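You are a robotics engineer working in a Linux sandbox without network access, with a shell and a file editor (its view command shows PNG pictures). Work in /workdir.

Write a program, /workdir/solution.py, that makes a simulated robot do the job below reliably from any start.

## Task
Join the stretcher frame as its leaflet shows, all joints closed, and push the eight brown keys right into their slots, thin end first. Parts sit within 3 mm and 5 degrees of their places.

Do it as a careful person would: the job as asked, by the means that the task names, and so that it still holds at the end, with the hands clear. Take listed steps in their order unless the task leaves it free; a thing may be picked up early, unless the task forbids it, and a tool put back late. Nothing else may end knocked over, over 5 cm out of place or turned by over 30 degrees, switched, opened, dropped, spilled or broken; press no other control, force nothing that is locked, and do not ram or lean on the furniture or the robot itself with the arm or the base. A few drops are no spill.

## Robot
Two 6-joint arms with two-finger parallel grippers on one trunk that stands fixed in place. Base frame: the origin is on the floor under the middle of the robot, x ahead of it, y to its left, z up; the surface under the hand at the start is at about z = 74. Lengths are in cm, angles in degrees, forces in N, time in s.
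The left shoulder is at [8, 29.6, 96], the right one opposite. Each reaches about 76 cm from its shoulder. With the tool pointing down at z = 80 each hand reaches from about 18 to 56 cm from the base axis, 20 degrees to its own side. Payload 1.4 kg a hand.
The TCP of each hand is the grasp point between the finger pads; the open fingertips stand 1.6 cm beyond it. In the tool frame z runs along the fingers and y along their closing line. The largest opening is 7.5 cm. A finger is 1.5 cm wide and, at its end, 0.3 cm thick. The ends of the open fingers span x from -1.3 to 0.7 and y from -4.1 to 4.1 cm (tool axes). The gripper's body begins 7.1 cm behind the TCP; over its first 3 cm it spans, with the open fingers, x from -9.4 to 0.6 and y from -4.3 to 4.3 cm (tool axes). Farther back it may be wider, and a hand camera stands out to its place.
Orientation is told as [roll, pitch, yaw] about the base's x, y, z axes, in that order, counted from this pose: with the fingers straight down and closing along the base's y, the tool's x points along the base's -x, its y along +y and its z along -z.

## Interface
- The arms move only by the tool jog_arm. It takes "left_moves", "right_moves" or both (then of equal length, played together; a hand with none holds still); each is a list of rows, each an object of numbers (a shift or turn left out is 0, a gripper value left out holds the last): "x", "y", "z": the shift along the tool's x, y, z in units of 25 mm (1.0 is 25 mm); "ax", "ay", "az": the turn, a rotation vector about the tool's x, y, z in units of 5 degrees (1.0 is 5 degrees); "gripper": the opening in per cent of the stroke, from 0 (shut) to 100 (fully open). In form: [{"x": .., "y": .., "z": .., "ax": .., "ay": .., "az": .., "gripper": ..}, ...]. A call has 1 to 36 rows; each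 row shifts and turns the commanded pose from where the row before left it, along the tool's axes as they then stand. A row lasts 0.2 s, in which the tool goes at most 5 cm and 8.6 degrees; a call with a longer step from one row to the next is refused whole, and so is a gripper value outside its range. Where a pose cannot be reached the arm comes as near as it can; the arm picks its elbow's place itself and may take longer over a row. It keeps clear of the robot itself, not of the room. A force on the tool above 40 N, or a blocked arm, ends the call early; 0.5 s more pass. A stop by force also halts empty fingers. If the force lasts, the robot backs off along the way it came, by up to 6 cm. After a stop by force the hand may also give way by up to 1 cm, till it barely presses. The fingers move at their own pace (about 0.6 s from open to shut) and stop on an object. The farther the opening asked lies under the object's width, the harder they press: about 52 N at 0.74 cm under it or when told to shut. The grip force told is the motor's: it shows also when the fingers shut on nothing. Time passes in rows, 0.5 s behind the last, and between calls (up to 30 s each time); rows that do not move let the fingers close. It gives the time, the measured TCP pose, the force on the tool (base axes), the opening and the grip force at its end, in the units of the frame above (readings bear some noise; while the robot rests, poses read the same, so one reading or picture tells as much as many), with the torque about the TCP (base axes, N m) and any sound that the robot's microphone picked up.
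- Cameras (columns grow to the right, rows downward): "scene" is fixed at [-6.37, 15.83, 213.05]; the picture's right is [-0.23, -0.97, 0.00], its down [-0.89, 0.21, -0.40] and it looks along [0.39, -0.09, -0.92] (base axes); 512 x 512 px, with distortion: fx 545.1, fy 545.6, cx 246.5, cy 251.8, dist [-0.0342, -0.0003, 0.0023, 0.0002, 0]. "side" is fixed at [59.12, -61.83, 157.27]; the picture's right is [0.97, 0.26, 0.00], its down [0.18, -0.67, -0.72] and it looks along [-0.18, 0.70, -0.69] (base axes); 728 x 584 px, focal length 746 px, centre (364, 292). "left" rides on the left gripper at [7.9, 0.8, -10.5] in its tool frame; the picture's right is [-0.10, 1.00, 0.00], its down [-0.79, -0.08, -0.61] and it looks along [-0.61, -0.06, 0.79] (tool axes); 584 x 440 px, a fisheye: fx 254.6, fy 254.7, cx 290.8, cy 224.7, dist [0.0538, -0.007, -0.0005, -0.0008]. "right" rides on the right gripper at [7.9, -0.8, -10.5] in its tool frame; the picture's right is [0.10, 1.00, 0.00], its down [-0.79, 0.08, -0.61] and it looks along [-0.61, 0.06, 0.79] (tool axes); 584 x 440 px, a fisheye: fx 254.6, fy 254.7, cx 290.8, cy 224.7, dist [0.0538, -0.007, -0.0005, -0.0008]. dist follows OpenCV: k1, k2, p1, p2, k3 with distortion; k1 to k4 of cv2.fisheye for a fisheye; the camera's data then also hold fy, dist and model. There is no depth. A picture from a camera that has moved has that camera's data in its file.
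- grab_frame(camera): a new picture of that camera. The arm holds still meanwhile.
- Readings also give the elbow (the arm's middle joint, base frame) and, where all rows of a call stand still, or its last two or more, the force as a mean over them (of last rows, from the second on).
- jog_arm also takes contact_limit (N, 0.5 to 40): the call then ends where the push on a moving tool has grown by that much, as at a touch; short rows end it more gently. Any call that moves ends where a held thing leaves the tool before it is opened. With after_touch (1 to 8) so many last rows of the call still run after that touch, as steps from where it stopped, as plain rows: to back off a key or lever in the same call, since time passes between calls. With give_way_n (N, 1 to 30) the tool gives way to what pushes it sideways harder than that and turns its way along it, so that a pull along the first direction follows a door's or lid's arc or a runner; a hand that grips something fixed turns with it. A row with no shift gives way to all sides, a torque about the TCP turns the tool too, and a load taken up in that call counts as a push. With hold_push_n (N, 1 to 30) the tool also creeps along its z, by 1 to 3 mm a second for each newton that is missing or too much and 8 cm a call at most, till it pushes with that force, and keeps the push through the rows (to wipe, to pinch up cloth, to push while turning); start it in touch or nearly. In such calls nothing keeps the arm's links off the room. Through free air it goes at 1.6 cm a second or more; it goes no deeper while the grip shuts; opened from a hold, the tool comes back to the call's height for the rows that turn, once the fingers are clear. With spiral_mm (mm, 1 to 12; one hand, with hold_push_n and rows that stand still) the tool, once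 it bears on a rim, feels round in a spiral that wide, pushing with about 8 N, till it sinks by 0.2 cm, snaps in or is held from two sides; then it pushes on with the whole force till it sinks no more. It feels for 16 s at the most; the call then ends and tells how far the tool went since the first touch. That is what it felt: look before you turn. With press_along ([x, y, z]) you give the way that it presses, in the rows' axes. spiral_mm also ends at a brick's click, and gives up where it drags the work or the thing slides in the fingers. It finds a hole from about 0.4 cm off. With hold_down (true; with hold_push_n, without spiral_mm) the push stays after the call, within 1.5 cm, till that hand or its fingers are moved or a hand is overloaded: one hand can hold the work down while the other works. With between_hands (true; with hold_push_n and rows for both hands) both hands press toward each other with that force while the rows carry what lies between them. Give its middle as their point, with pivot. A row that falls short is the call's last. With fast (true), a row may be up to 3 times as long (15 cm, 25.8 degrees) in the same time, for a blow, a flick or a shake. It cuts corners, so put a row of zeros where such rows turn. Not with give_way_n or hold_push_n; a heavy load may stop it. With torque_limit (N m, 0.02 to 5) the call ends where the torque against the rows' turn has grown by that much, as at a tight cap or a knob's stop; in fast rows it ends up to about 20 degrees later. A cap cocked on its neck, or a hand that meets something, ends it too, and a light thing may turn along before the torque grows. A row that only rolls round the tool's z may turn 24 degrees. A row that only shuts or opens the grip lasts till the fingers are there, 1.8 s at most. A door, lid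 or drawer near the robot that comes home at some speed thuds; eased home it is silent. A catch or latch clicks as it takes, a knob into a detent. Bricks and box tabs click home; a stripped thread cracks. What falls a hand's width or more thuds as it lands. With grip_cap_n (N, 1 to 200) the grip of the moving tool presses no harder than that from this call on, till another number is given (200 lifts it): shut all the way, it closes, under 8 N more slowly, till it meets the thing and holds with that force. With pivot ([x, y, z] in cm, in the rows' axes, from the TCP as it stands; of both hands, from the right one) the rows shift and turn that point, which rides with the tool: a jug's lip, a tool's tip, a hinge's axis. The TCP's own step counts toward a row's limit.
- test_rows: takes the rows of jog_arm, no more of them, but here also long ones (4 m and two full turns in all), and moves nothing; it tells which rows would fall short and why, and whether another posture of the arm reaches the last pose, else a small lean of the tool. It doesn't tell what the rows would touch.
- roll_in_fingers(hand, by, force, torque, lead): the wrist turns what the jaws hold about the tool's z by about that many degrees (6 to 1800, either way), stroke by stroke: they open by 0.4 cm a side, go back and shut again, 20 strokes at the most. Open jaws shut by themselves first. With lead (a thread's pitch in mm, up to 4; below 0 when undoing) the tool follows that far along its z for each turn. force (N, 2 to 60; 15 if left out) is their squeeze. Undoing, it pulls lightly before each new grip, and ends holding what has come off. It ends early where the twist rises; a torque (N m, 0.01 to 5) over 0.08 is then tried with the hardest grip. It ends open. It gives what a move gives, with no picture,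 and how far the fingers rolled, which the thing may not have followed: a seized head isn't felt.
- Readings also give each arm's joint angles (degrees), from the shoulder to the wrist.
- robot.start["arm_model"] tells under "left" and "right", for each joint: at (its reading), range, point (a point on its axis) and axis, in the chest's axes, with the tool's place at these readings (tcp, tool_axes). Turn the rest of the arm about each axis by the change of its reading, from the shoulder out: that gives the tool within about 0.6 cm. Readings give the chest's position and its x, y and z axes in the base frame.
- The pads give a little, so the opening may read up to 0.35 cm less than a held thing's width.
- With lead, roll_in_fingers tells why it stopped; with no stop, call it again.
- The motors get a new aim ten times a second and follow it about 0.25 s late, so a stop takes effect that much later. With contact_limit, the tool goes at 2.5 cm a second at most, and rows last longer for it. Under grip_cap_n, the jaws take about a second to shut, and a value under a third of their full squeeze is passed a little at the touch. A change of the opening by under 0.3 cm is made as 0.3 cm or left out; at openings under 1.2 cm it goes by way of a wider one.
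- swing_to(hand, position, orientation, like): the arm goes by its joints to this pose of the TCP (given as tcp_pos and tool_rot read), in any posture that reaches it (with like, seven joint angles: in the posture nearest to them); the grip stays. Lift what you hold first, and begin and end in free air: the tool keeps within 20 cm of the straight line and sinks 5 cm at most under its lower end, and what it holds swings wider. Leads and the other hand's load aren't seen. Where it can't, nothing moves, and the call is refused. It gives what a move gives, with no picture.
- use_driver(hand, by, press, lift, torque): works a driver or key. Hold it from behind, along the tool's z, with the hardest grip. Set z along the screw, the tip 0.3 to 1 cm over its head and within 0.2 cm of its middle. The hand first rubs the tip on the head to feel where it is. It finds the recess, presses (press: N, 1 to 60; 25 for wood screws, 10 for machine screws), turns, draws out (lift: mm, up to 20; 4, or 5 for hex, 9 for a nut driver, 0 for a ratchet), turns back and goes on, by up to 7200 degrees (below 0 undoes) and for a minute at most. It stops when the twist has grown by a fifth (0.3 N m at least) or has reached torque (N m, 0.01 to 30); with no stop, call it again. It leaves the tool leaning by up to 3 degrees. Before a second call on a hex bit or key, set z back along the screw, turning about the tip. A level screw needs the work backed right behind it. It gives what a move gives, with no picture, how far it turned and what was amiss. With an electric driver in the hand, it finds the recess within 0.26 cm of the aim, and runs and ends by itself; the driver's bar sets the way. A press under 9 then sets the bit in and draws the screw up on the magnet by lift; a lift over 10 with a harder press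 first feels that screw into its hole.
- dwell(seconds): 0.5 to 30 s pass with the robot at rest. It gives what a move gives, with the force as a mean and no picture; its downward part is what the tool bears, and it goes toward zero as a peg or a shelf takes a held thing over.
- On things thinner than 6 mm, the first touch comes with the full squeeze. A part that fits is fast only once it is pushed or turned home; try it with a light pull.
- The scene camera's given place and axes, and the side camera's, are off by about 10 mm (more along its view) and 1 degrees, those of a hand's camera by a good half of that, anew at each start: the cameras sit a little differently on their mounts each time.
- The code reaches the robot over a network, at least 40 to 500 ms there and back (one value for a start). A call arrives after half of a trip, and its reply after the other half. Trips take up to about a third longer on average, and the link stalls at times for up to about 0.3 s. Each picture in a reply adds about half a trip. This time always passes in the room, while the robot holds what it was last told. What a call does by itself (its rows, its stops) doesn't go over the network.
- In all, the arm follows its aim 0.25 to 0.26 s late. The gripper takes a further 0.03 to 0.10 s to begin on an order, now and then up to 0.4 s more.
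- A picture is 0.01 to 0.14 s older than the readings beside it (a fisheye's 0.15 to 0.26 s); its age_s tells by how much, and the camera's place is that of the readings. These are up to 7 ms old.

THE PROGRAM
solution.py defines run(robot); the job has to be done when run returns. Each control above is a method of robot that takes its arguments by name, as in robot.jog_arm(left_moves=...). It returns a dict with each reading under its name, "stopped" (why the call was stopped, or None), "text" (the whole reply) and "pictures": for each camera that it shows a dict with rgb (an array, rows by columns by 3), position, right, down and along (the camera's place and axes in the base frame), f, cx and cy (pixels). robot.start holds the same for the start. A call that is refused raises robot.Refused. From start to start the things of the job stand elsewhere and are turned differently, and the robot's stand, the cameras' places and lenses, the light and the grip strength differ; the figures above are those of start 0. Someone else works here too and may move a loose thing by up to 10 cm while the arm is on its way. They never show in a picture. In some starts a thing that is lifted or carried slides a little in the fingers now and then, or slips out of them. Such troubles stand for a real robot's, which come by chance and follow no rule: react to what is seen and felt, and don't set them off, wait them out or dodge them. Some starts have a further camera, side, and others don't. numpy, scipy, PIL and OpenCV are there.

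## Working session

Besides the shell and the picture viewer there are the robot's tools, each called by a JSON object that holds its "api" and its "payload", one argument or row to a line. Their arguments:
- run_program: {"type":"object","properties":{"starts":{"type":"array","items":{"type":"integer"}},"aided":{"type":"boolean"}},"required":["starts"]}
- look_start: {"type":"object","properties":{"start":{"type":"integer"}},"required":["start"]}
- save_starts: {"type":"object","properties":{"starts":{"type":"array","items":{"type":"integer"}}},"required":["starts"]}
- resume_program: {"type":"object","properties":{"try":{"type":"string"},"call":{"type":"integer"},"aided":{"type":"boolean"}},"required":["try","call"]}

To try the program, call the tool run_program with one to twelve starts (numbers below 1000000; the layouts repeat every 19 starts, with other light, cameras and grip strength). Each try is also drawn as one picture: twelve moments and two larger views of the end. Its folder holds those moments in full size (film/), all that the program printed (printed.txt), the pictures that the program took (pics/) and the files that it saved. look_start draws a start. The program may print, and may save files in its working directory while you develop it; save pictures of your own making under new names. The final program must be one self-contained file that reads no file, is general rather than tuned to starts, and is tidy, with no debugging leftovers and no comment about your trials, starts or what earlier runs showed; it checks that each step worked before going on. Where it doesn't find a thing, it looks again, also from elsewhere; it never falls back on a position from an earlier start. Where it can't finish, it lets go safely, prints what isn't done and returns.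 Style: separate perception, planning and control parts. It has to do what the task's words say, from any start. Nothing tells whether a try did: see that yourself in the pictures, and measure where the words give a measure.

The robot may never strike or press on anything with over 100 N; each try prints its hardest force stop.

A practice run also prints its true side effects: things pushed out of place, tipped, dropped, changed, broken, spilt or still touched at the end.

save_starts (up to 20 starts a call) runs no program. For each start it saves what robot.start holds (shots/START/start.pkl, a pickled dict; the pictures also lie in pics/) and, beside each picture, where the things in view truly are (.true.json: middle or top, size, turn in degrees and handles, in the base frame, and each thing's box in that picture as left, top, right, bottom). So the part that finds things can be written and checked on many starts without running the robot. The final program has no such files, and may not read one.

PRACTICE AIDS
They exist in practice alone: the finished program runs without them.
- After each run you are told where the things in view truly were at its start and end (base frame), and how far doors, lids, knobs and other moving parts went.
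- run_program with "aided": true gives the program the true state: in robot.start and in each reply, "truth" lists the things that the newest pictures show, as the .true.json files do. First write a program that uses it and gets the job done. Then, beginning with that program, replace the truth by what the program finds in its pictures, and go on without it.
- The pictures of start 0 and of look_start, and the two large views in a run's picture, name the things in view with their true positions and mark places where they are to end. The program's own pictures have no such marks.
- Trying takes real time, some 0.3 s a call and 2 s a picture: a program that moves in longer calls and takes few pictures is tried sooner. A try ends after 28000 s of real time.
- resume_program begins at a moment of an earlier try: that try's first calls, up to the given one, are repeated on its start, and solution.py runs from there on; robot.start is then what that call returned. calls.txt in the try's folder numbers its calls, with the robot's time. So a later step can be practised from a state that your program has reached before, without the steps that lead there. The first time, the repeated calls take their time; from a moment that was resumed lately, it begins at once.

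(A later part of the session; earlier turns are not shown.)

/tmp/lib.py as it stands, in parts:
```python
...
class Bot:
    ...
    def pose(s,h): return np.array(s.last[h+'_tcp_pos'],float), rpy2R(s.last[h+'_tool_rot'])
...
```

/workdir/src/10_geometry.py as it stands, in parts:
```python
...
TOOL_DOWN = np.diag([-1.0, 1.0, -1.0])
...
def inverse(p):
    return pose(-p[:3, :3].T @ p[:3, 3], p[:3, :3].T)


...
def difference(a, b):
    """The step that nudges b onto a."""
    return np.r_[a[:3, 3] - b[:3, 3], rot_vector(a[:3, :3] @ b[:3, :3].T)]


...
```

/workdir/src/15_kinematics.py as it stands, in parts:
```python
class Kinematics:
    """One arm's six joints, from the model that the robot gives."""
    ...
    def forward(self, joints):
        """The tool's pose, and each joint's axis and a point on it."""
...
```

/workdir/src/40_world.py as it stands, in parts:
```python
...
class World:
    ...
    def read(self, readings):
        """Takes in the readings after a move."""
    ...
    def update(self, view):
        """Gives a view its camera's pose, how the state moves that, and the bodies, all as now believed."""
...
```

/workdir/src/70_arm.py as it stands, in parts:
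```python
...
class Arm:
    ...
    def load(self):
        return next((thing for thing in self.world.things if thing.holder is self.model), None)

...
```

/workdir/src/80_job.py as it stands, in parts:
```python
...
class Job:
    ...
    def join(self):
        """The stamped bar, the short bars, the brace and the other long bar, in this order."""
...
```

View /workdir/pics/p.png

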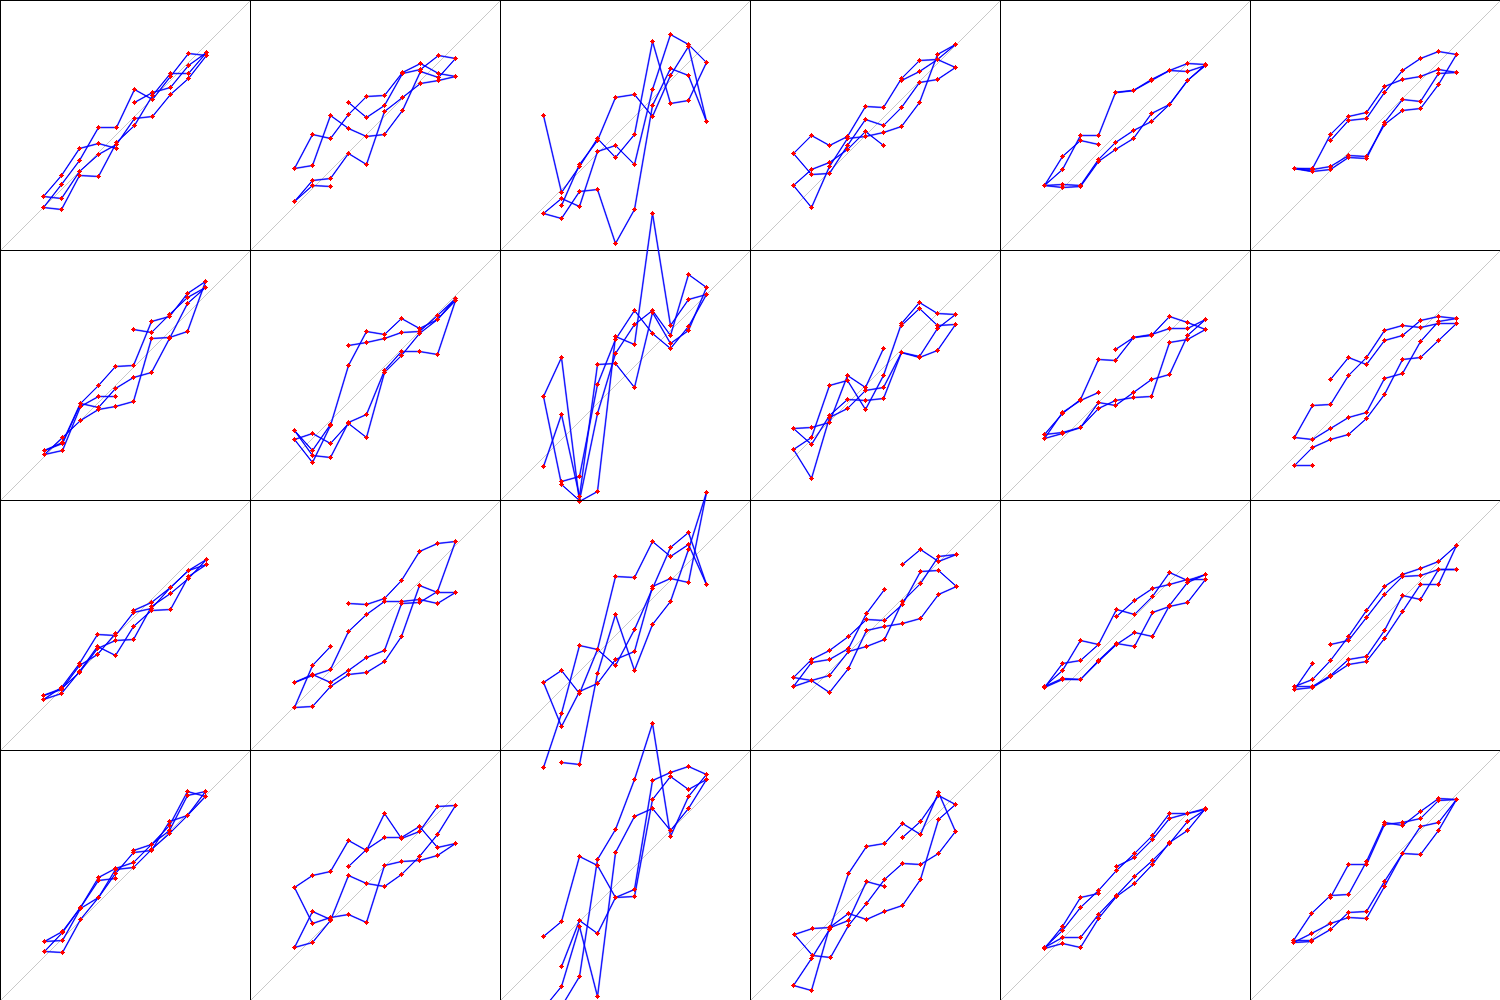

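```bash
cd /workdir && cat dev/lib.py | head -30; cat > dev/pl19.py <<'EOF'
import pickle,numpy as np,cv2,sys,glob
sys.path.insert(0,'dev')
G={};exec(''.join(open(f).read() for f in sorted(glob.glob('src/*.py'))),G);globals().update(G)
np.set_printoptions(precision=2,suppress=True,linewidth=200)
st=pickle.load(open('shots/3/start.pkl','rb'))
chest = pose(st["chest position"], Rotation.from_matrix(np.array(st["chest axes"]).T).as_matrix())
k=Kinematics(st['arm_model']['right'],chest)
o=pickle.load(open(f'runs/025_start3/out.pkl','rb'))
for n,(h,c,q,F) in enumerate(o[:50]):
    C=k.forward(c)[0];Q=k.forward(q)[0]
    print(n,C[:3,3],difference(Q,C),q-c,F)
EOF
python3 dev/pl19.py
```

```text
import glob,os,pickle,json,sys,time
def source(upto='99'):
    return ''.join(open(f).read() for f in sorted(glob.glob('/workdir/src/*.py')) if os.path.basename(f)[:2]<=upto)
exec(compile(source(os.environ.get('UPTO','99')),'solution','exec'))
def draw(view,bodies,outline=None,sc=2,crop=None):
    im=cv2.resize(view.rgb.astype(np.uint8)[...,::-1],None,fx=sc,fy=sc,interpolation=cv2.INTER_CUBIC)
    o=outline or Outline(view,bodies)
    px=view.pixels(o.points(view,bodies))
    g=getattr(o,'good',np.ones(len(px),bool))
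    for p,k in zip(px,g):
        cv2.circle(im,tuple(np.rint(((p+.5)*sc-.5)*16).astype(int).tolist()),16,(255,0,0) if k else (0,0,255),-1,cv2.LINE_AA,4)
    if crop: im=im[crop[1]*sc:crop[3]*sc,crop[0]*sc:crop[2]*sc]
    return im
def grid(ims,cols):
    H=max(i.shape[0] for i in ims);W=max(i.shape[1] for i in ims)
    ims=[cv2.copyMakeBorder(i,0,H-i.shape[0],0,W-i.shape[1],0) for i in ims]
    while len(ims)%cols: ims.append(np.zeros_like(ims[0]))
    return np.vstack([np.hstack(ims[i:i+cols]) for i in range(0,len(ims),cols)])
def true_pose(t):
    n=t['name'];x,y,z=t['centre'];a=t['yaw']
    if n in('stamped stretcher bar','long stretcher bar'): return 'long',flat(x,y,BAR_Z,a+180)
    if n=='short stretcher bar': return 'short',flat(x,y,BAR_Z,a-90)
    if n=='cross brace': return 'brace',flat(x,y,BAR_Z,a+90)
    if n=='canvas key': return 'key',flat(x,y,75.87,a+90)
    if n=='key rest': return 'rack',flat(x,y,74,a+90)
    return None,None
def read_pose(r,h): return pose(r[h+'_tcp_pos'],Rotation.from_euler('xyz',r[h+'_tool_rot'],degrees=True).as_matrix()@TOOL_DOWN)
np.set_printoptions(precision=2,suppress=True,linewidth=170)
def load_eyes(n):
    class U(pickle.Unpickler):
0 [ 42.18 -14.95  86.1 ] [-0.09 -0.13 -0.17 -0.12  0.05 -0.32] [-0.1  -0.11  0.6  -0.4   0.09  0.22] [2.4 0.2 0.7]
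1 [ 42.25 -14.96  86.12] [ 0.01 -0.04  0.   -0.37 -0.13 -0.45] [ 0.05  0.02 -0.03  0.03  0.4   0.49] [-2.  -0.2  0.4]
2 [ 42.3  -14.93  86.13] [-0.03 -0.02 -0.02 -0.42 -0.08 -0.09] [0.14 0.03 0.02 0.03 0.42 0.22] [ 1.1  1.1 -0.2]
3 [ 42.31 -14.92  85.99] [-0.08 -0.06 -0.05 -0.34  0.11  0.08] [0.08 0.05 0.09 0.1  0.27 0.  ] [-1.6 -0.7  0.1]
4 [ 42.37 -15.04  85.86] [-0.02  0.03  0.11 -0.02  0.03  0.14] [ 0.07 -0.06 -0.16  0.25  0.01 -0.07] [-1.8  0.7  1. ]
5 [ 42.37 -15.01  85.72] [-0.03 -0.02  0.07  0.15  0.2   0.26] [-0.07 -0.01 -0.13  0.27 -0.22 -0.33] [-0.5 -0.1 -0.3]
6 [ 42.19 -15.05  85.62] [-0.06  0.   -0.02  0.14 -0.03  0.08] [-0.01 -0.2   0.38 -0.26 -0.12 -0.09] [1.5 0.1 0.1]
7 [ 42.01 -15.1   85.52] [0.03 0.07 0.04 0.22 0.01 0.  ] [-0.02  0.03 -0.16  0.05 -0.21 -0.02] [-1.6 -1.2  0.3]
8 [ 41.82 -15.14  85.42] [0.05 0.04 0.1  0.31 0.05 0.22] [-0.07  0.   -0.25  0.18 -0.3  -0.29] [-1.1 -1.4 -0.9]
9 [ 41.64 -15.19  85.33] [ 0.06  0.07  0.05  0.26 -0.08  0.14] [-0.01 -0.03 -0.12 -0.03 -0.21 -0.15] [0.8 0.4 0.2]
10 [ 41.57 -15.19  85.31] [ 0.06  0.01  0.02  0.4  -0.08  0.25] [-0.13 -0.12  0.11 -0.22 -0.33 -0.38] [1.5 0.4 0.1]
11 [ 41.52 -15.21  85.3 ] [ 0.04  0.01 -0.    0.35 -0.17 -0.01] [-0.1  -0.22  0.3  -0.39 -0.25 -0.1 ] [-1.1 -0.4 -1. ]
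12 [ 41.52 -15.22  85.44] [ 0.09  0.06 -0.    0.39 -0.18 -0.17] [-0.11 -0.08  0.06 -0.3  -0.29  0.05] [-0.9  0.1 -0.7]
13 [ 41.45 -15.11  85.58] [ 0.1   0.05  0.04  0.16 -0.06 -0.32] [-0.08  0.11 -0.32  0.1  -0.13  0.25] [0.1 0.2 0.5]
14 [ 41.45 -15.14  85.71] [-0.    0.03 -0.08 -0.16  0.02 -0.34] [ 0.06  0.17 -0.07 -0.01  0.13  0.4 ] [2.4 0.7 0.3]
15 [ 41.63 -15.09  85.81] [-0.02 -0.05 -0.09 -0.29  0.06 -0.26] [0.02 0.14 0.   0.03 0.24 0.28] [2.2 1.1 0.4]
16 [ 41.82 -15.05  85.9 ] [ 0.   -0.07 -0.05 -0.42  0.1  -0.48] [-0.01  0.25 -0.25  0.26  0.34  0.47] [1.9 0.7 0.8]
17 [ 42. -15.  86.] [-0.11 -0.05 -0.11 -0.68  0.18 -0.3 ] [ 0.18  0.25 -0.07  0.26  0.55  0.48] [-1.9 -0.5 -0.7]
18 [ 42.18 -14.95  86.1 ] [-0.05 -0.04 -0.11 -0.31  0.17 -0.22] [ 0.05  0.21 -0.05  0.12  0.22  0.27] [-0.4  0.  -0.5]
19 [ 42.25 -14.96  86.12] [-0.11 -0.03 -0.13 -0.62  0.3  -0.34] [ 0.16  0.35 -0.2   0.37  0.46  0.5 ] [-0.9  0.3 -1.5]
20 [ 42.3  -14.93  86.13] [-0.05 -0.03 -0.09 -0.34  0.19 -0.18] [ 0.07  0.25 -0.15  0.21  0.24  0.25] [ 1.5  1.  -1.1]
21 [ 42.31 -14.92  85.99] [-0.01 -0.07  0.02 -0.34  0.11 -0.02] [ 0.02  0.15 -0.25  0.33  0.27  0.04] [-1.4  0.1 -0.8]
22 [ 42.37 -15.04  85.86] [ 0.04 -0.01  0.07 -0.17  0.29  0.04] [-0.01  0.36 -0.73  0.7   0.05 -0.05] [-2.2 -1.4 -0.4]
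23 [ 42.37 -15.01  85.72] [ 0.04 -0.05  0.17  0.1   0.29  0.16] [-0.15  0.16 -0.62  0.7  -0.21 -0.31] [-0.4  0.1  1.1]
24 [ 42.19 -15.05  85.62] [-0.04 -0.02  0.04  0.05  0.14  0.08] [-0.03 -0.01 -0.05  0.18 -0.1  -0.11] [ 1.7  0.3 -0.6]
25 [ 42.01 -15.1   85.52] [ 0.03 -0.08  0.05  0.14 -0.04  0.  ] [-0.16 -0.12  0.08 -0.04 -0.11 -0.16] [-0.6 -0.4  0. ]
26 [ 41.82 -15.14  85.42] [0.03 0.   0.09 0.22 0.01 0.32] [-0.06 -0.08 -0.09  0.09 -0.2  -0.38] [-1.8 -0.5 -0.5]
27 [ 41.64 -15.19  85.33] [ 0.16  0.1   0.15  0.4  -0.12  0.24] [-0.06  0.06 -0.52  0.19 -0.31 -0.3 ] [ 0.6 -1.5  0. ]
28 [ 41.57 -15.19  85.31] [-0.02  0.1   0.02  0.35  0.01  0.15] [ 0.02 -0.11  0.11 -0.13 -0.32 -0.14] [ 1.5 -0.1  0.5]
29 [ 41.52 -15.21  85.3 ] [ 0.01  0.12  0.04  0.3  -0.08 -0.11] [ 0.04 -0.1   0.03 -0.13 -0.25  0.14] [-1.9 -0.5 -0.1]
30 [ 41.52 -15.22  85.44] [ 0.04  0.08  0.01  0.3  -0.   -0.37] [-0.08  0.04 -0.12 -0.04 -0.28  0.29] [-1.5 -0.7 -0.5]
31 [ 41.45 -15.11  85.58] [ 0.01 -0.   -0.12  0.03 -0.02 -0.42] [-0.06  0.07  0.14 -0.24 -0.02  0.36] [ 0.5  1.1 -1.2]
32 [ 41.45 -15.14  85.71] [-0.01 -0.04 -0.21 -0.16  0.02 -0.34] [-0.02  0.16  0.24 -0.32  0.13  0.32] [ 1.3  1.3 -0.5]
33 [ 41.63 -15.09  85.81] [-0.02 -0.11 -0.07 -0.29  0.06 -0.26] [-0.05  0.07  0.07  0.03  0.24  0.21] [ 1.6  0.5 -0.4]
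34 [ 41.82 -15.05  85.9 ] [-0.07 -0.07 -0.07 -0.42  0.1  -0.38] [0.04 0.11 0.04 0.11 0.34 0.42] [ 1.4  0.4 -0.7]
35 [ 42. -15.  86.] [-0.06 -0.1  -0.15 -0.68  0.18 -0.3 ] [ 0.09  0.33 -0.12  0.23  0.55  0.39] [-0.8  0.4 -0.4]
36 [ 43.18 -14.84  84.79] [-0.1  -0.04  0.06  0.32  0.66  0.14] [-0.2   0.17 -0.41  0.7  -0.57 -0.32] [-1.9 -0.9  0.6]
37 [ 41.4  -15.73  85.33] [ 0.11 -0.13 -0.17 -0.23 -0.23  0.15] [-0.08  0.1   0.22 -0.44  0.31 -0.22] [ 1.7 -0.4 -0.4]
38 [ 42.02 -15.91  86.55] [ 0.01 -0.04 -0.16 -0.11  0.01 -0.27] [-0.04  0.14  0.16 -0.25  0.09  0.23] [2.  0.5 1.2]
39 [ 43.   -16.42  86.24] [ 0.07  0.04 -0.    0.11  0.11  0.4 ] [-0.    0.23 -0.39  0.19 -0.15 -0.4 ] [-0.2 -0.3 -0.6]
40 [ 44.07 -17.35  87.88] [ 0.   -0.06 -0.21 -0.44  0.21 -0.12] [ 0.05  0.41 -0.13  0.06  0.36  0.15] [ 0.1  0.9 -0.9]
41 [ 39.5  -14.29  87.82] [ 0.04 -0.03  0.09  0.26 -0.    0.19] [-0.12 -0.13 -0.04  0.04 -0.21 -0.32] [-2.6 -1.4  0.7]
42 [ 41.99 -14.58  87.52] [-0.03 -0.11 -0.14 -0.58  0.27 -0.28] [ 0.03  0.39 -0.24  0.3   0.44  0.3 ] [ 1.8  0.6 -0.8]
43 [ 42.28 -15.12  86.99] [-0.06 -0.08 -0.05  0.27  0.11 -0.01] [-0.18 -0.18  0.41 -0.24 -0.29 -0.17] [ 1.9  0.8 -0.2]
44 [ 42.56 -14.9   84.82] [ 0.04 -0.01  0.05  0.15 -0.12  0.01] [-0.07 -0.15  0.09 -0.12 -0.09 -0.08] [-0.5  0.2  0.7]
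45 [ 40.84 -13.43  86.54] [ 0.13 -0.07 -0.15 -0.39 -0.27  0.15] [ 0.04  0.21 -0.02 -0.26  0.47 -0.12] [1.7 0.1 0.2]
46 [ 44.03 -14.36  86.08] [-0.13  0.1   0.09  0.37  0.18 -0.17] [ 0.02 -0.23  0.16  0.08 -0.39  0.23] [-1.7  0.1 -0.8]
47 [ 43.08 -15.5   86.26] [ 0.11  0.12  0.03  0.52 -0.05  0.07] [-0.08  0.05 -0.24 -0.08 -0.46 -0.15] [-2.5 -0.7 -0.1]
48 [ 40.96 -16.36  85.39] [ 0.14  0.01 -0.1  -0.23 -0.05 -0.24] [-0.    0.41 -0.46  0.08  0.22  0.25] [ 1.2 -0.1  0.2]
49 [ 40.94 -14.32  86.06] [ 0.12 -0.2  -0.1  -0.26  0.2   0.12] [-0.23  0.43 -0.43  0.31  0.17 -0.34] [ 0.3 -0.5 -1. ]
```

```bash
cd /workdir && ls runs/023_start14 runs/023_start14/pics | head -20; head -c 600 runs/023_start14/calls.txt; cat $(ls runs/023_start14/pics/*.json | sed -n 8p); sed -n 1,40p runs/023_start14/log.txt | cut -c1-220
```

```text
runs/023_start14:
calls.txt
film
film.png
fit
log.txt
pics
printed.txt
solution.py

runs/023_start14/pics:
161_left.json
161_left.png
163_left.json
163_left.png
171_left.json
171_left.png
176_left.json
176_left.png
180_left.json
1 4.3 s jog_arm
2 8.2 s jog_arm
3 8.4 s grab_frame
4 16.0 s jog_arm
5 16.2 s grab_frame
6 18.8 s jog_arm
7 19.0 s grab_frame
8 26.3 s jog_arm
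9 26.5 s grab_frame
10 31.7 s jog_arm
11 37.5 s jog_arm
12 37.7 s grab_frame
13 42.6 s jog_arm
14 42.8 s grab_frame
15 47.4 s jog_arm
16 47.6 s grab_frame
17 52.5 s jog_arm
18 52.7 s grab_frame
19 56.8 s jog_arm
20 57.0 s grab_frame
21 67.0 s jog_arm
22 67.2 s grab_frame
23 68.9 s jog_arm
24 71.4 s jog_arm
25 72.7 s jog_arm
26 74.0 s jog_arm
27 74.2 s grab_frame
28 77.1 s jog_arm
29 77.2 s grab_frame
30 79.2 s jog_arm
31 80.1 s jog_arm
32 81.4 s jog_arm
{"position": [31.4, 42.32, 85.85], "right": [0.0806, 0.9965, 0.022], "down": [0.7518, -0.0753, 0.6552], "along": [0.6545, -0.0363, -0.7552], "f": 254.6, "cx": 290.8, "cy": 224.7, "fy": 254.7, "dist": [0.0538, -0.007, -0.0005, -0.0008], "model": "fisheye", "age_s": 0.203}  take s3[39.17 42.40 75.70|-0.0 0.0 -179.9] left hold(at-0.1 flip1 p0 sk0)
      #133 l n=4 t=239.4 p=[39.85, 41.79, 80.85] r=[0.1, -3.0, 0.7] F=[-2.0, -1.1, 0.5] w=4.77 g=0.0 
    look 134 left 0.3s r0:13/13 L1:154/193 S2:212/216 s3:185/185 b4:37/37 s5:55/58 k8:4/8! k11:4/17!
      #135 l n=4 t=241.5 p=[39.49, 41.63, 79.37] r=[0.3, -1.3, 0.9] F=[-1.7, 0.0, 0.7] w=4.77 g=0.0 
      #136 l n=1 t=242.4 p=[39.56, 41.76, 79.35] r=[0.5, -1.3, 0.9] F=[-0.7, -0.9, 0.5] w=4.77 g=0.2 
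      #137 l n=8 t=244.8 p=[39.69, 41.78, 75.84] r=[0.8, -1.5, 0.6] F=[-0.5, 0.5, 1.6] w=4.77 g=0.0 
      #138 l n=2 t=246.1 p=[39.66, 41.87, 75.8] r=[0.9, -1.5, 0.8] F=[-0.8, 0.2, -0.3] w=3.15 g=54.9 
      #139 l n=6 t=248.0 p=[39.67, 41.86, 75.8] r=[0.9, -1.5, 0.6] F=[0.0, -0.6, 1.9] w=3.19 g=5.8 
      #140 l n=1 t=248.9 p=[39.67, 41.87, 75.77] r=[0.9, -1.5, 0.7] F=[-0.7, -0.5, 3.0] w=3.19 g=5.9 
    look 141 left 0.2s r0:13/13! L1:147/185 S2:147/147 s3:140/154 b4:33/33 s5:14/15 k8:4/8! k11:4/17!
      held s3 [39.16 42.44 75.68|-0.0 -0.4 179.7] grip [0.22 0.01 0.36|-179.7 0.3 0.3] T[39.6, 41.6, 75.7] -90.0 misfit [ 0.02  2.88 -0.12]
TRIAL 0 0
      #142 l n=2 t=250.5 p=[39.74, 41.77, 75.75] r=[0.8, -1.0, 0.6] F=[-2.3, 0.8, 3.9] w=3.19 g=5.6 
      #143 l n=1 t=251.4 p=[39.78, 41.76, 75.73] r=[1.0, -0.8, 0.6] F=[-0.2, -0.2, 3.9] w=3.19 g=5.5 
      #144 l n=1 t=252.3 p=[39.99, 41.92, 75.75] r=[0.9, -1.3, 0.8] F=[-1.3, -0.4, 0.8] w=3.19 g=5.8 
    look 145 left 0.2s r0:13/13! L1:145/175 S2:148/148 s3:141/154 b4:35/35 s5:11/12 k8:4/8! k11:4/17!
      held s3 [39.44 42.45 75.67|-0.1 -0.7 179.6] grip [0.23 0.01 0.34|-179.7 0.3 0.4] T[39.8, 41.6, 75.7] -90.0 misfit [ 0.13  2.64 -0.11]
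      #146 l n=1 t=253.7 p=[40.32, 41.89, 75.75] r=[1.0, -1.6, 0.8] F=[-1.7, -0.4, 0.4] w=3.19 g=5.7 
      #147 l n=1 t=254.6 p=[40.32, 41.88, 75.75] r=[1.0, -1.8, 0.8] F=[1.7, 1.2, 2.9] w=3.19 g=6.2 
      #148 l n=1 t=255.4 p=[40.28, 41.85, 75.74] r=[1.0, -1.9, 1.0] F=[-1.5, -0.6, -0.2] w=3.19 g=5.7 
    look 149 left 0.2s r0:13/13! L1:123/148 S2:147/148 s3:142/157 b4:37/37 s5:10/10 k8:4/8! k11:4/17!
      held s3 [39.73 42.50 75.65|-0.1 -0.6 -180.0] grip [0.22 0.01 0.31|-179.6 0.8 0.4] T[40.1, 41.6, 75.7] -90.0 misfit [0.19 2.3  0.16]
      #150 l n=11 t=258.8 p=[41.45, 41.75, 75.81] r=[0.7, -2.1, 1.1] F=[-0.4, 0.1, -0.4] w=3.19 g=6.0 
    look 151 left 0.2s r0:13/13! L1:57/60 S2:160/160 s3:140/155 b4:42/42 s5:5/6 k8:4/8! k11:4/17!
      held s3 [40.93 42.44 75.75|0.1 -0.5 -179.9] grip [0.22 0.01 0.31|-179.6 0.9 0.4] T[41.3, 41.6, 75.7] -90.0 misfit [0.06 1.33 0.63]
RESULT 0 0 1.33 [ 0.11  0.01 -0.    0.   -0.01 -0.37]
      #152 l n=8 t=261.7 p=[40.76, 41.82, 75.66] r=[1.0, -3.5, 1.5] F=[3.0, 1.3, 2.2] w=3.19 g=5.2 
    look 153 left 0.3s r0:13/13! L1:76/85 S2:159/160 s3:142/159 b4:39/39 s5:7/8 k8:4/8! k11:4/17!
      held s3 [40.43 42.34 75.68|0.3 -1.0 -179.7] grip [0.18 -0.00 0.20|-179.1 2.8 0.4] T[40.8, 41.5, 75.7] -90.0 misfit [-0.04  1.73  0.6 ]
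TRIAL 0 0.1
      #154 l n=4 t=263.8 p=[39.24, 41.54, 75.68] r=[0.7, -2.2, 1.0] F=[-1.1, -0.4, 0.4] w=3.19 g=5.3 
      #155 l n=3 t=265.1 p=[39.81, 41.76, 75.94] r=[1.0, -2.9, 0.8] F=[-0.9, -0.1, -0.2] w=3.19 g=5.3 
      #156 l n=1 t=266.1 p=[39.88, 41.8, 75.81] r=[1.0, -3.4, 0.9] F=[0.6, -0.5, 0.1] w=3.19 g=5.6 
    look 157 left 0.2s r0:13/13! L1:143/178 S2:148/148 s3:137/154 b4:35/35 s5:17/17 k8:4/8! k11:4/17!
      held s3 [39.42 42.26 75.80|0.3 -0.0 179.6] grip [0.20 -0.01 0.23|-179.2 1.8 0.5] T[39.8, 41.4, 75.8] -90.0 misfit [-0.09  2.78 -0.01]
      #158 l n=12 t=269.6 p=[40.98, 41.88, 75.87] r=[0.9, -3.3, 0.7] F=[-1.3, -0.5, 0.4] w=3.19 g=5.7 
    look 159 left 0.2s r0:13/13! L1:80/90 S2:157/157 s3:136/154 b4:38/38 s5:9/10 k8:4/8! k11:4/17!
      held s3 [40.49 42.50 75.88|0.3 0.2 179.6] grip [0.19 -0.01 0.22|-179.2 1.5 0.5] T[40.9, 41.7, 75.9] -90.0 misfit [0.04 2.36 0.94]
RESULT 0 0.1 2.36 [ 0.32 -0.08 -0.    0.   -0.   -0.97]
      #160 l n=8 t=272.5 p=[39.58, 41.85, 75.72] r=[0.9, -3.2, 1.1] F=[2.3, 1.0, 0.2] w=3.19 g=5.9 
```

```bash
cd /workdir && cat > dev/pl20.py <<'EOF'
import sys,re;sys.path.insert(0,'dev')
from lib import *
for run in ('023_start14','022_start14'):
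    last={};M=[];names=sorted(glob.glob(f'runs/{run}/pics/*.json'))
    looks=[]
    for l in open(f'runs/{run}/log.txt'):
        m=re.match(r'\s+#\d+ (\w) .*p=(\[.*?\]) r=(\[.*?\])',l)
        if m: last[m[1]]=pose(eval(m[2]),Rotation.from_euler('xyz',eval(m[3]),degrees=True).as_matrix()@TOOL_DOWN)
        m=re.match(r'\s+look (\d+) left',l)
        if m: looks.append(last['l'])
    names=[n for n in names if 'left' in n]
    names.sort(key=lambda n:int(os.path.basename(n).split('_')[0]))
    print(len(names),len(looks))
    for off in range(0,max(len(names)-len(looks),0)+1):
        M=[]
        for n,r in zip(names[off:],looks):
            j=json.load(open(n));C=pose(j['position'],Rotation.from_matrix(np.array([j['right'],j['down'],j['along']]).T).as_matrix())
            M.append((r,C))
        m0=inverse(M[0][0])@M[0][1]
        D=np.array([difference(C@inverse(m0),r) for r,C in M])
        if D.std(0).max()<1: print(off,D.std(0));print(D[:14]-D.mean(0))
EOF
python3 dev/pl20.py
```

```text
40 39
1 [0.02 0.02 0.02 0.03 0.04 0.03]
[[-0.01 -0.01  0.02 -0.02  0.01 -0.01]
 [ 0.02 -0.    0.   -0.02  0.04 -0.05]
 [ 0.01 -0.01 -0.    0.   -0.01  0.01]
 [-0.01 -0.02 -0.03 -0.02  0.   -0.03]
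 [ 0.01 -0.01 -0.04 -0.02  0.05  0.03]
 [-0.03  0.03  0.03 -0.04 -0.01 -0.01]
 [ 0.   -0.   -0.   -0.03  0.04  0.01]
 [ 0.01  0.03 -0.03  0.05 -0.04  0.03]
 [-0.02 -0.02 -0.03  0.02 -0.01  0.02]
 [-0.    0.    0.   -0.    0.02 -0.01]
 [-0.   -0.01 -0.    0.01 -0.01 -0.01]
 [-0.01 -0.01  0.01  0.   -0.04  0.  ]
 [ 0.02 -0.01 -0.01  0.01 -0.04 -0.03]
 [-0.02  0.01 -0.01  0.04  0.05  0.03]]
154 153
1 [0.03 0.03 0.03 0.08 0.09 0.03]
[[-0.06 -0.06 -0.1  -0.04 -0.07 -0.09]
 [ 0.02  0.04 -0.01  0.08 -0.02  0.03]
 [-0.03  0.02 -0.03 -0.06  0.08 -0.04]
 [-0.03 -0.03  0.    0.15 -0.04  0.05]
 [-0.02 -0.03  0.   -0.02 -0.09 -0.02]
 [-0.04 -0.01  0.02 -0.04 -0.16  0.05]
 [-0.03 -0.02  0.    0.   -0.22 -0.08]
 [-0.01 -0.06  0.03  0.03 -0.11 -0.04]
 [-0.01 -0.05 -0.01  0.   -0.18 -0.01]
 [-0.02  0.04 -0.01  0.06 -0.    0.04]
 [ 0.02 -0.    0.01 -0.08 -0.16 -0.04]
 [ 0.01 -0.04  0.02 -0.01 -0.21  0.03]
 [-0.02  0.    0.02 -0.05 -0.12 -0.02]
 [-0.02 -0.06  0.03 -0.03 -0.18 -0.02]]
```

```bash
cd /workdir && sed -n '/^def fit/,/^def /p' src/30_edges.py | head -70; sed -n '/^def snapped/,$p' src/35_search.py | head -60; sed -n '/^class Body/,/^class /p' src/30_edges.py; cat dev/sub.py
```

```text
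def fit(view, bodies, free=(), covariance=None, reaches=(8, 5, 3, 2), start=None):
    """Moves the free things (the view or bodies) until the outlines lie on the picture's edges.

    covariance tells how far they may stray from start, their poses as first believed. Each body is
    told how many of its outline points should show and how many matched. Gives the new covariance
    and the outline.
    """
    start = start or [thing.pose.copy() for thing in free]
    prior = np.linalg.inv(covariance) if free else np.zeros((0, 0))
    normal = prior
    for reach in reaches:
        outline = Outline(view, bodies, 4.0 if reach < 5 else 7.0)
        if len(outline.body) < 4:
            error, found = np.zeros(len(outline.body)), np.zeros(len(outline.body), bool)
            break
        points = outline.points(view, bodies)
        pixels = view.pixels(points)
        offset, found = trace(view, outline, pixels, reach)
        target = pixels + offset[:, None] * outline.normals
        riding = np.array([body.rides for body in bodies])[outline.body]
        for scale in (0.6 * reach, 0.35 * reach, 0.2 * reach):
            error = ((target - pixels) * outline.normals).sum(1)
            if not free:
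                break
            slope = np.stack([((view.pixels(points + 0.01 * e) - pixels) * outline.normals).sum(1) * 100
                              for e in np.eye(3)], 1)
            jacobian = np.zeros((len(points), len(prior)))
            for k, thing in enumerate(free):
                if thing is view:
                    mine, origin, sign, axes = ~riding, 0.0, -1, view.pose[:3, :3]
                else:
                    mine, origin, sign = outline.body == bodies.index(thing), view.local(thing)[:3, 3], 1
                    axes = np.eye(3) if thing.rides else view.pose[:3, :3]
                jacobian[mine, 6 * k:6 * k + 3] = sign * slope[mine] @ axes.T
                jacobian[mine, 6 * k + 3:6 * k + 6] = sign * np.radians(
                    np.cross(points[mine] - origin, slope[mine]) @ axes.T)
            weight = found * np.where(outline.clean, 1.0, 0.4) / (1 + (error / max(scale, 0.5)) ** 2) ** 2
            weight /= max(0.8, 0.3 * reach) ** 2
            drift = np.concatenate([difference(thing.pose, p) for thing, p in zip(free, start)])
            normal = prior + jacobian.T @ (weight[:, None] * jacobian)
            step = np.linalg.solve(normal, jacobian.T @ (weight * error) - prior @ drift)
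            for k, thing in enumerate(free):
                thing.pose = nudged(thing.pose, step[6 * k:6 * k + 6])
            points = outline.points(view, bodies)
            pixels = view.pixels(points)
        outline.target, outline.found = target, found
    good = found & (np.abs(error) < 1.0)
    for index, body in enumerate(bodies):
        if body.traced:
            body.shown, body.matched = int((outline.body == index).sum()), int(good[outline.body == index].sum())
    outline.error, outline.good = error, good
    return np.linalg.inv(normal), outline


def ramp(values, low, high):
def snapped(view, shape, where, others):
    """A body of this shape, moved from a rough pose onto the picture's edges; merit tells how well it fits."""
    body = Body(shape, where)
    scenery = [Body(other.shape, other.pose, other.rides, traced=False) for other in others]
    _, outline = fit(view, [body] + scenery, [body], spread_of(0.6, 0.6, 0.002, 0.02, 0.02, 4.0),
                     (12, 8, 5, 3, 2) if view.fisheye else (4, 3, 2, 2))
    body.merit = float(np.mean(outline.good / (1 + (outline.error / 0.4) ** 2))) if body.shown else 0.0
    return body


def surface(view, body, points):
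    """Where points on a body's surface lie in the picture, and whether each is in plain sight."""
    local = apply(view.local(body), points.reshape(-1, 3))
    distance, _, _ = cast(view, view.bodies, unit(local))
    pixels = view.pixels(local)
    seen = view.inside(pixels) & (np.abs(distance - np.linalg.norm(local, axis=1)) < 0.15)
    return pixels.reshape(points.shape[:-1] + (2,)), seen.reshape(points.shape[:-1])


def absent(view, body):
    """Whether the place where a body's top should show has plainly not its colour."""
    half = body.shape.half
    reach = SHORT_HALF if body.shape in (SHORT, BRACE) else half[0]
    points = lattice(np.linspace(-0.9, 0.9, 16) * reach, (-0.2 * half[1], 0.2 * half[1]), [half[2]])
    pixels, seen = surface(view, body, points)
    colour = sample(view.colours.key if body.shape is KEY else view.colours.wood, pixels)
    return seen.sum() >= 8 and colour[seen].mean() < 0.6


def hole_cue(view, body):
    """Evidence that a bar's holes are in the face that its pose names (above 0) or in the opposite one.

    A face that looks blank counts for little, since a hole seen from above shows its lit floor.
    """
    evidence = 0.0
    patch = lattice((0.0, -1.9, 1.9), [0], np.linspace(-0.4, 0.4, 5)).reshape(3, 5, 3)
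    for side in (1, -1):
        for centre in body.shape.holes[np.abs(body.shape.holes[:, 0]) < CORNER_AT - 1]:
            pixels, seen = surface(view, body, centre * (1, side, 1) + patch)
            if seen.all() and norm(pixels[0, -1] - pixels[0, 0]) > 3:
                bright = np.log(sample(view.rgb, pixels)[..., :2].mean(2) + 5)
                evidence += side * np.clip(((bright[1:].min(0) - bright[0]).max() - 0.12) / 0.2, -0.1, 1)
    return evidence


def stamp_cue(view, body):
    """How much darker and bluer than elsewhere the most inked stretch of a long bar's top is."""
    across = np.linspace(-1.2, 1.2, 13)
    points = lattice(np.arange(-18, 18.1, 0.2), across, [BAR_HEIGHT / 2]).reshape(-1, len(across), 3)
    pixels, seen = surface(view, body, points)
    seen = seen.all(1) & (np.linalg.norm(pixels[:, -1] - pixels[:, 0], axis=1) > 5)
    if seen.sum() < 60:
        return 0.0
    logs = np.log(sample(view.rgb, pixels[seen]) + 5)
    contrast = logs[:, 3:-3] - logs[:, [0, 1, -2, -1]].mean(1, keepdims=True)
    contrast -= np.median(contrast, 0)
    ink = np.minimum(-contrast[..., 0], contrast[..., 2] - contrast[..., 0]).mean(1)
    return np.convolve(ink, np.ones(25) / 25, "valid").max()


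class Body:
    """A shape at a pose."""

    def __init__(self, shape, where, rides=False, traced=True):
        self.shape, self.pose = shape, where
        self.rides = rides          # the pose is told in the camera's frame
        self.traced = traced        # False: it only hides other things
        self.shown = self.matched = 0

    @property
    def share(self):
        """How much of its outline was found in the last picture."""
        return self.matched / max(self.shown, 1)


class View:
def sub(p,a,b,n=1):
    import glob
    p=glob.glob('/workdir/src/'+p+'*')[0];s=open(p).read();assert s.count(a)>=1,('MISSING',a);assert n!=1 or s.count(a)==1,('MANY',a);open(p,'w').write(s.replace(a,b))
def between(p,a,b,new):
    import glob
    p=glob.glob('/workdir/src/'+p+'*')[0];s=open(p).read();i=s.index(a);j=s.index(b,i) if b else len(s);open(p,'w').write(s[:i]+new+s[j:])
```

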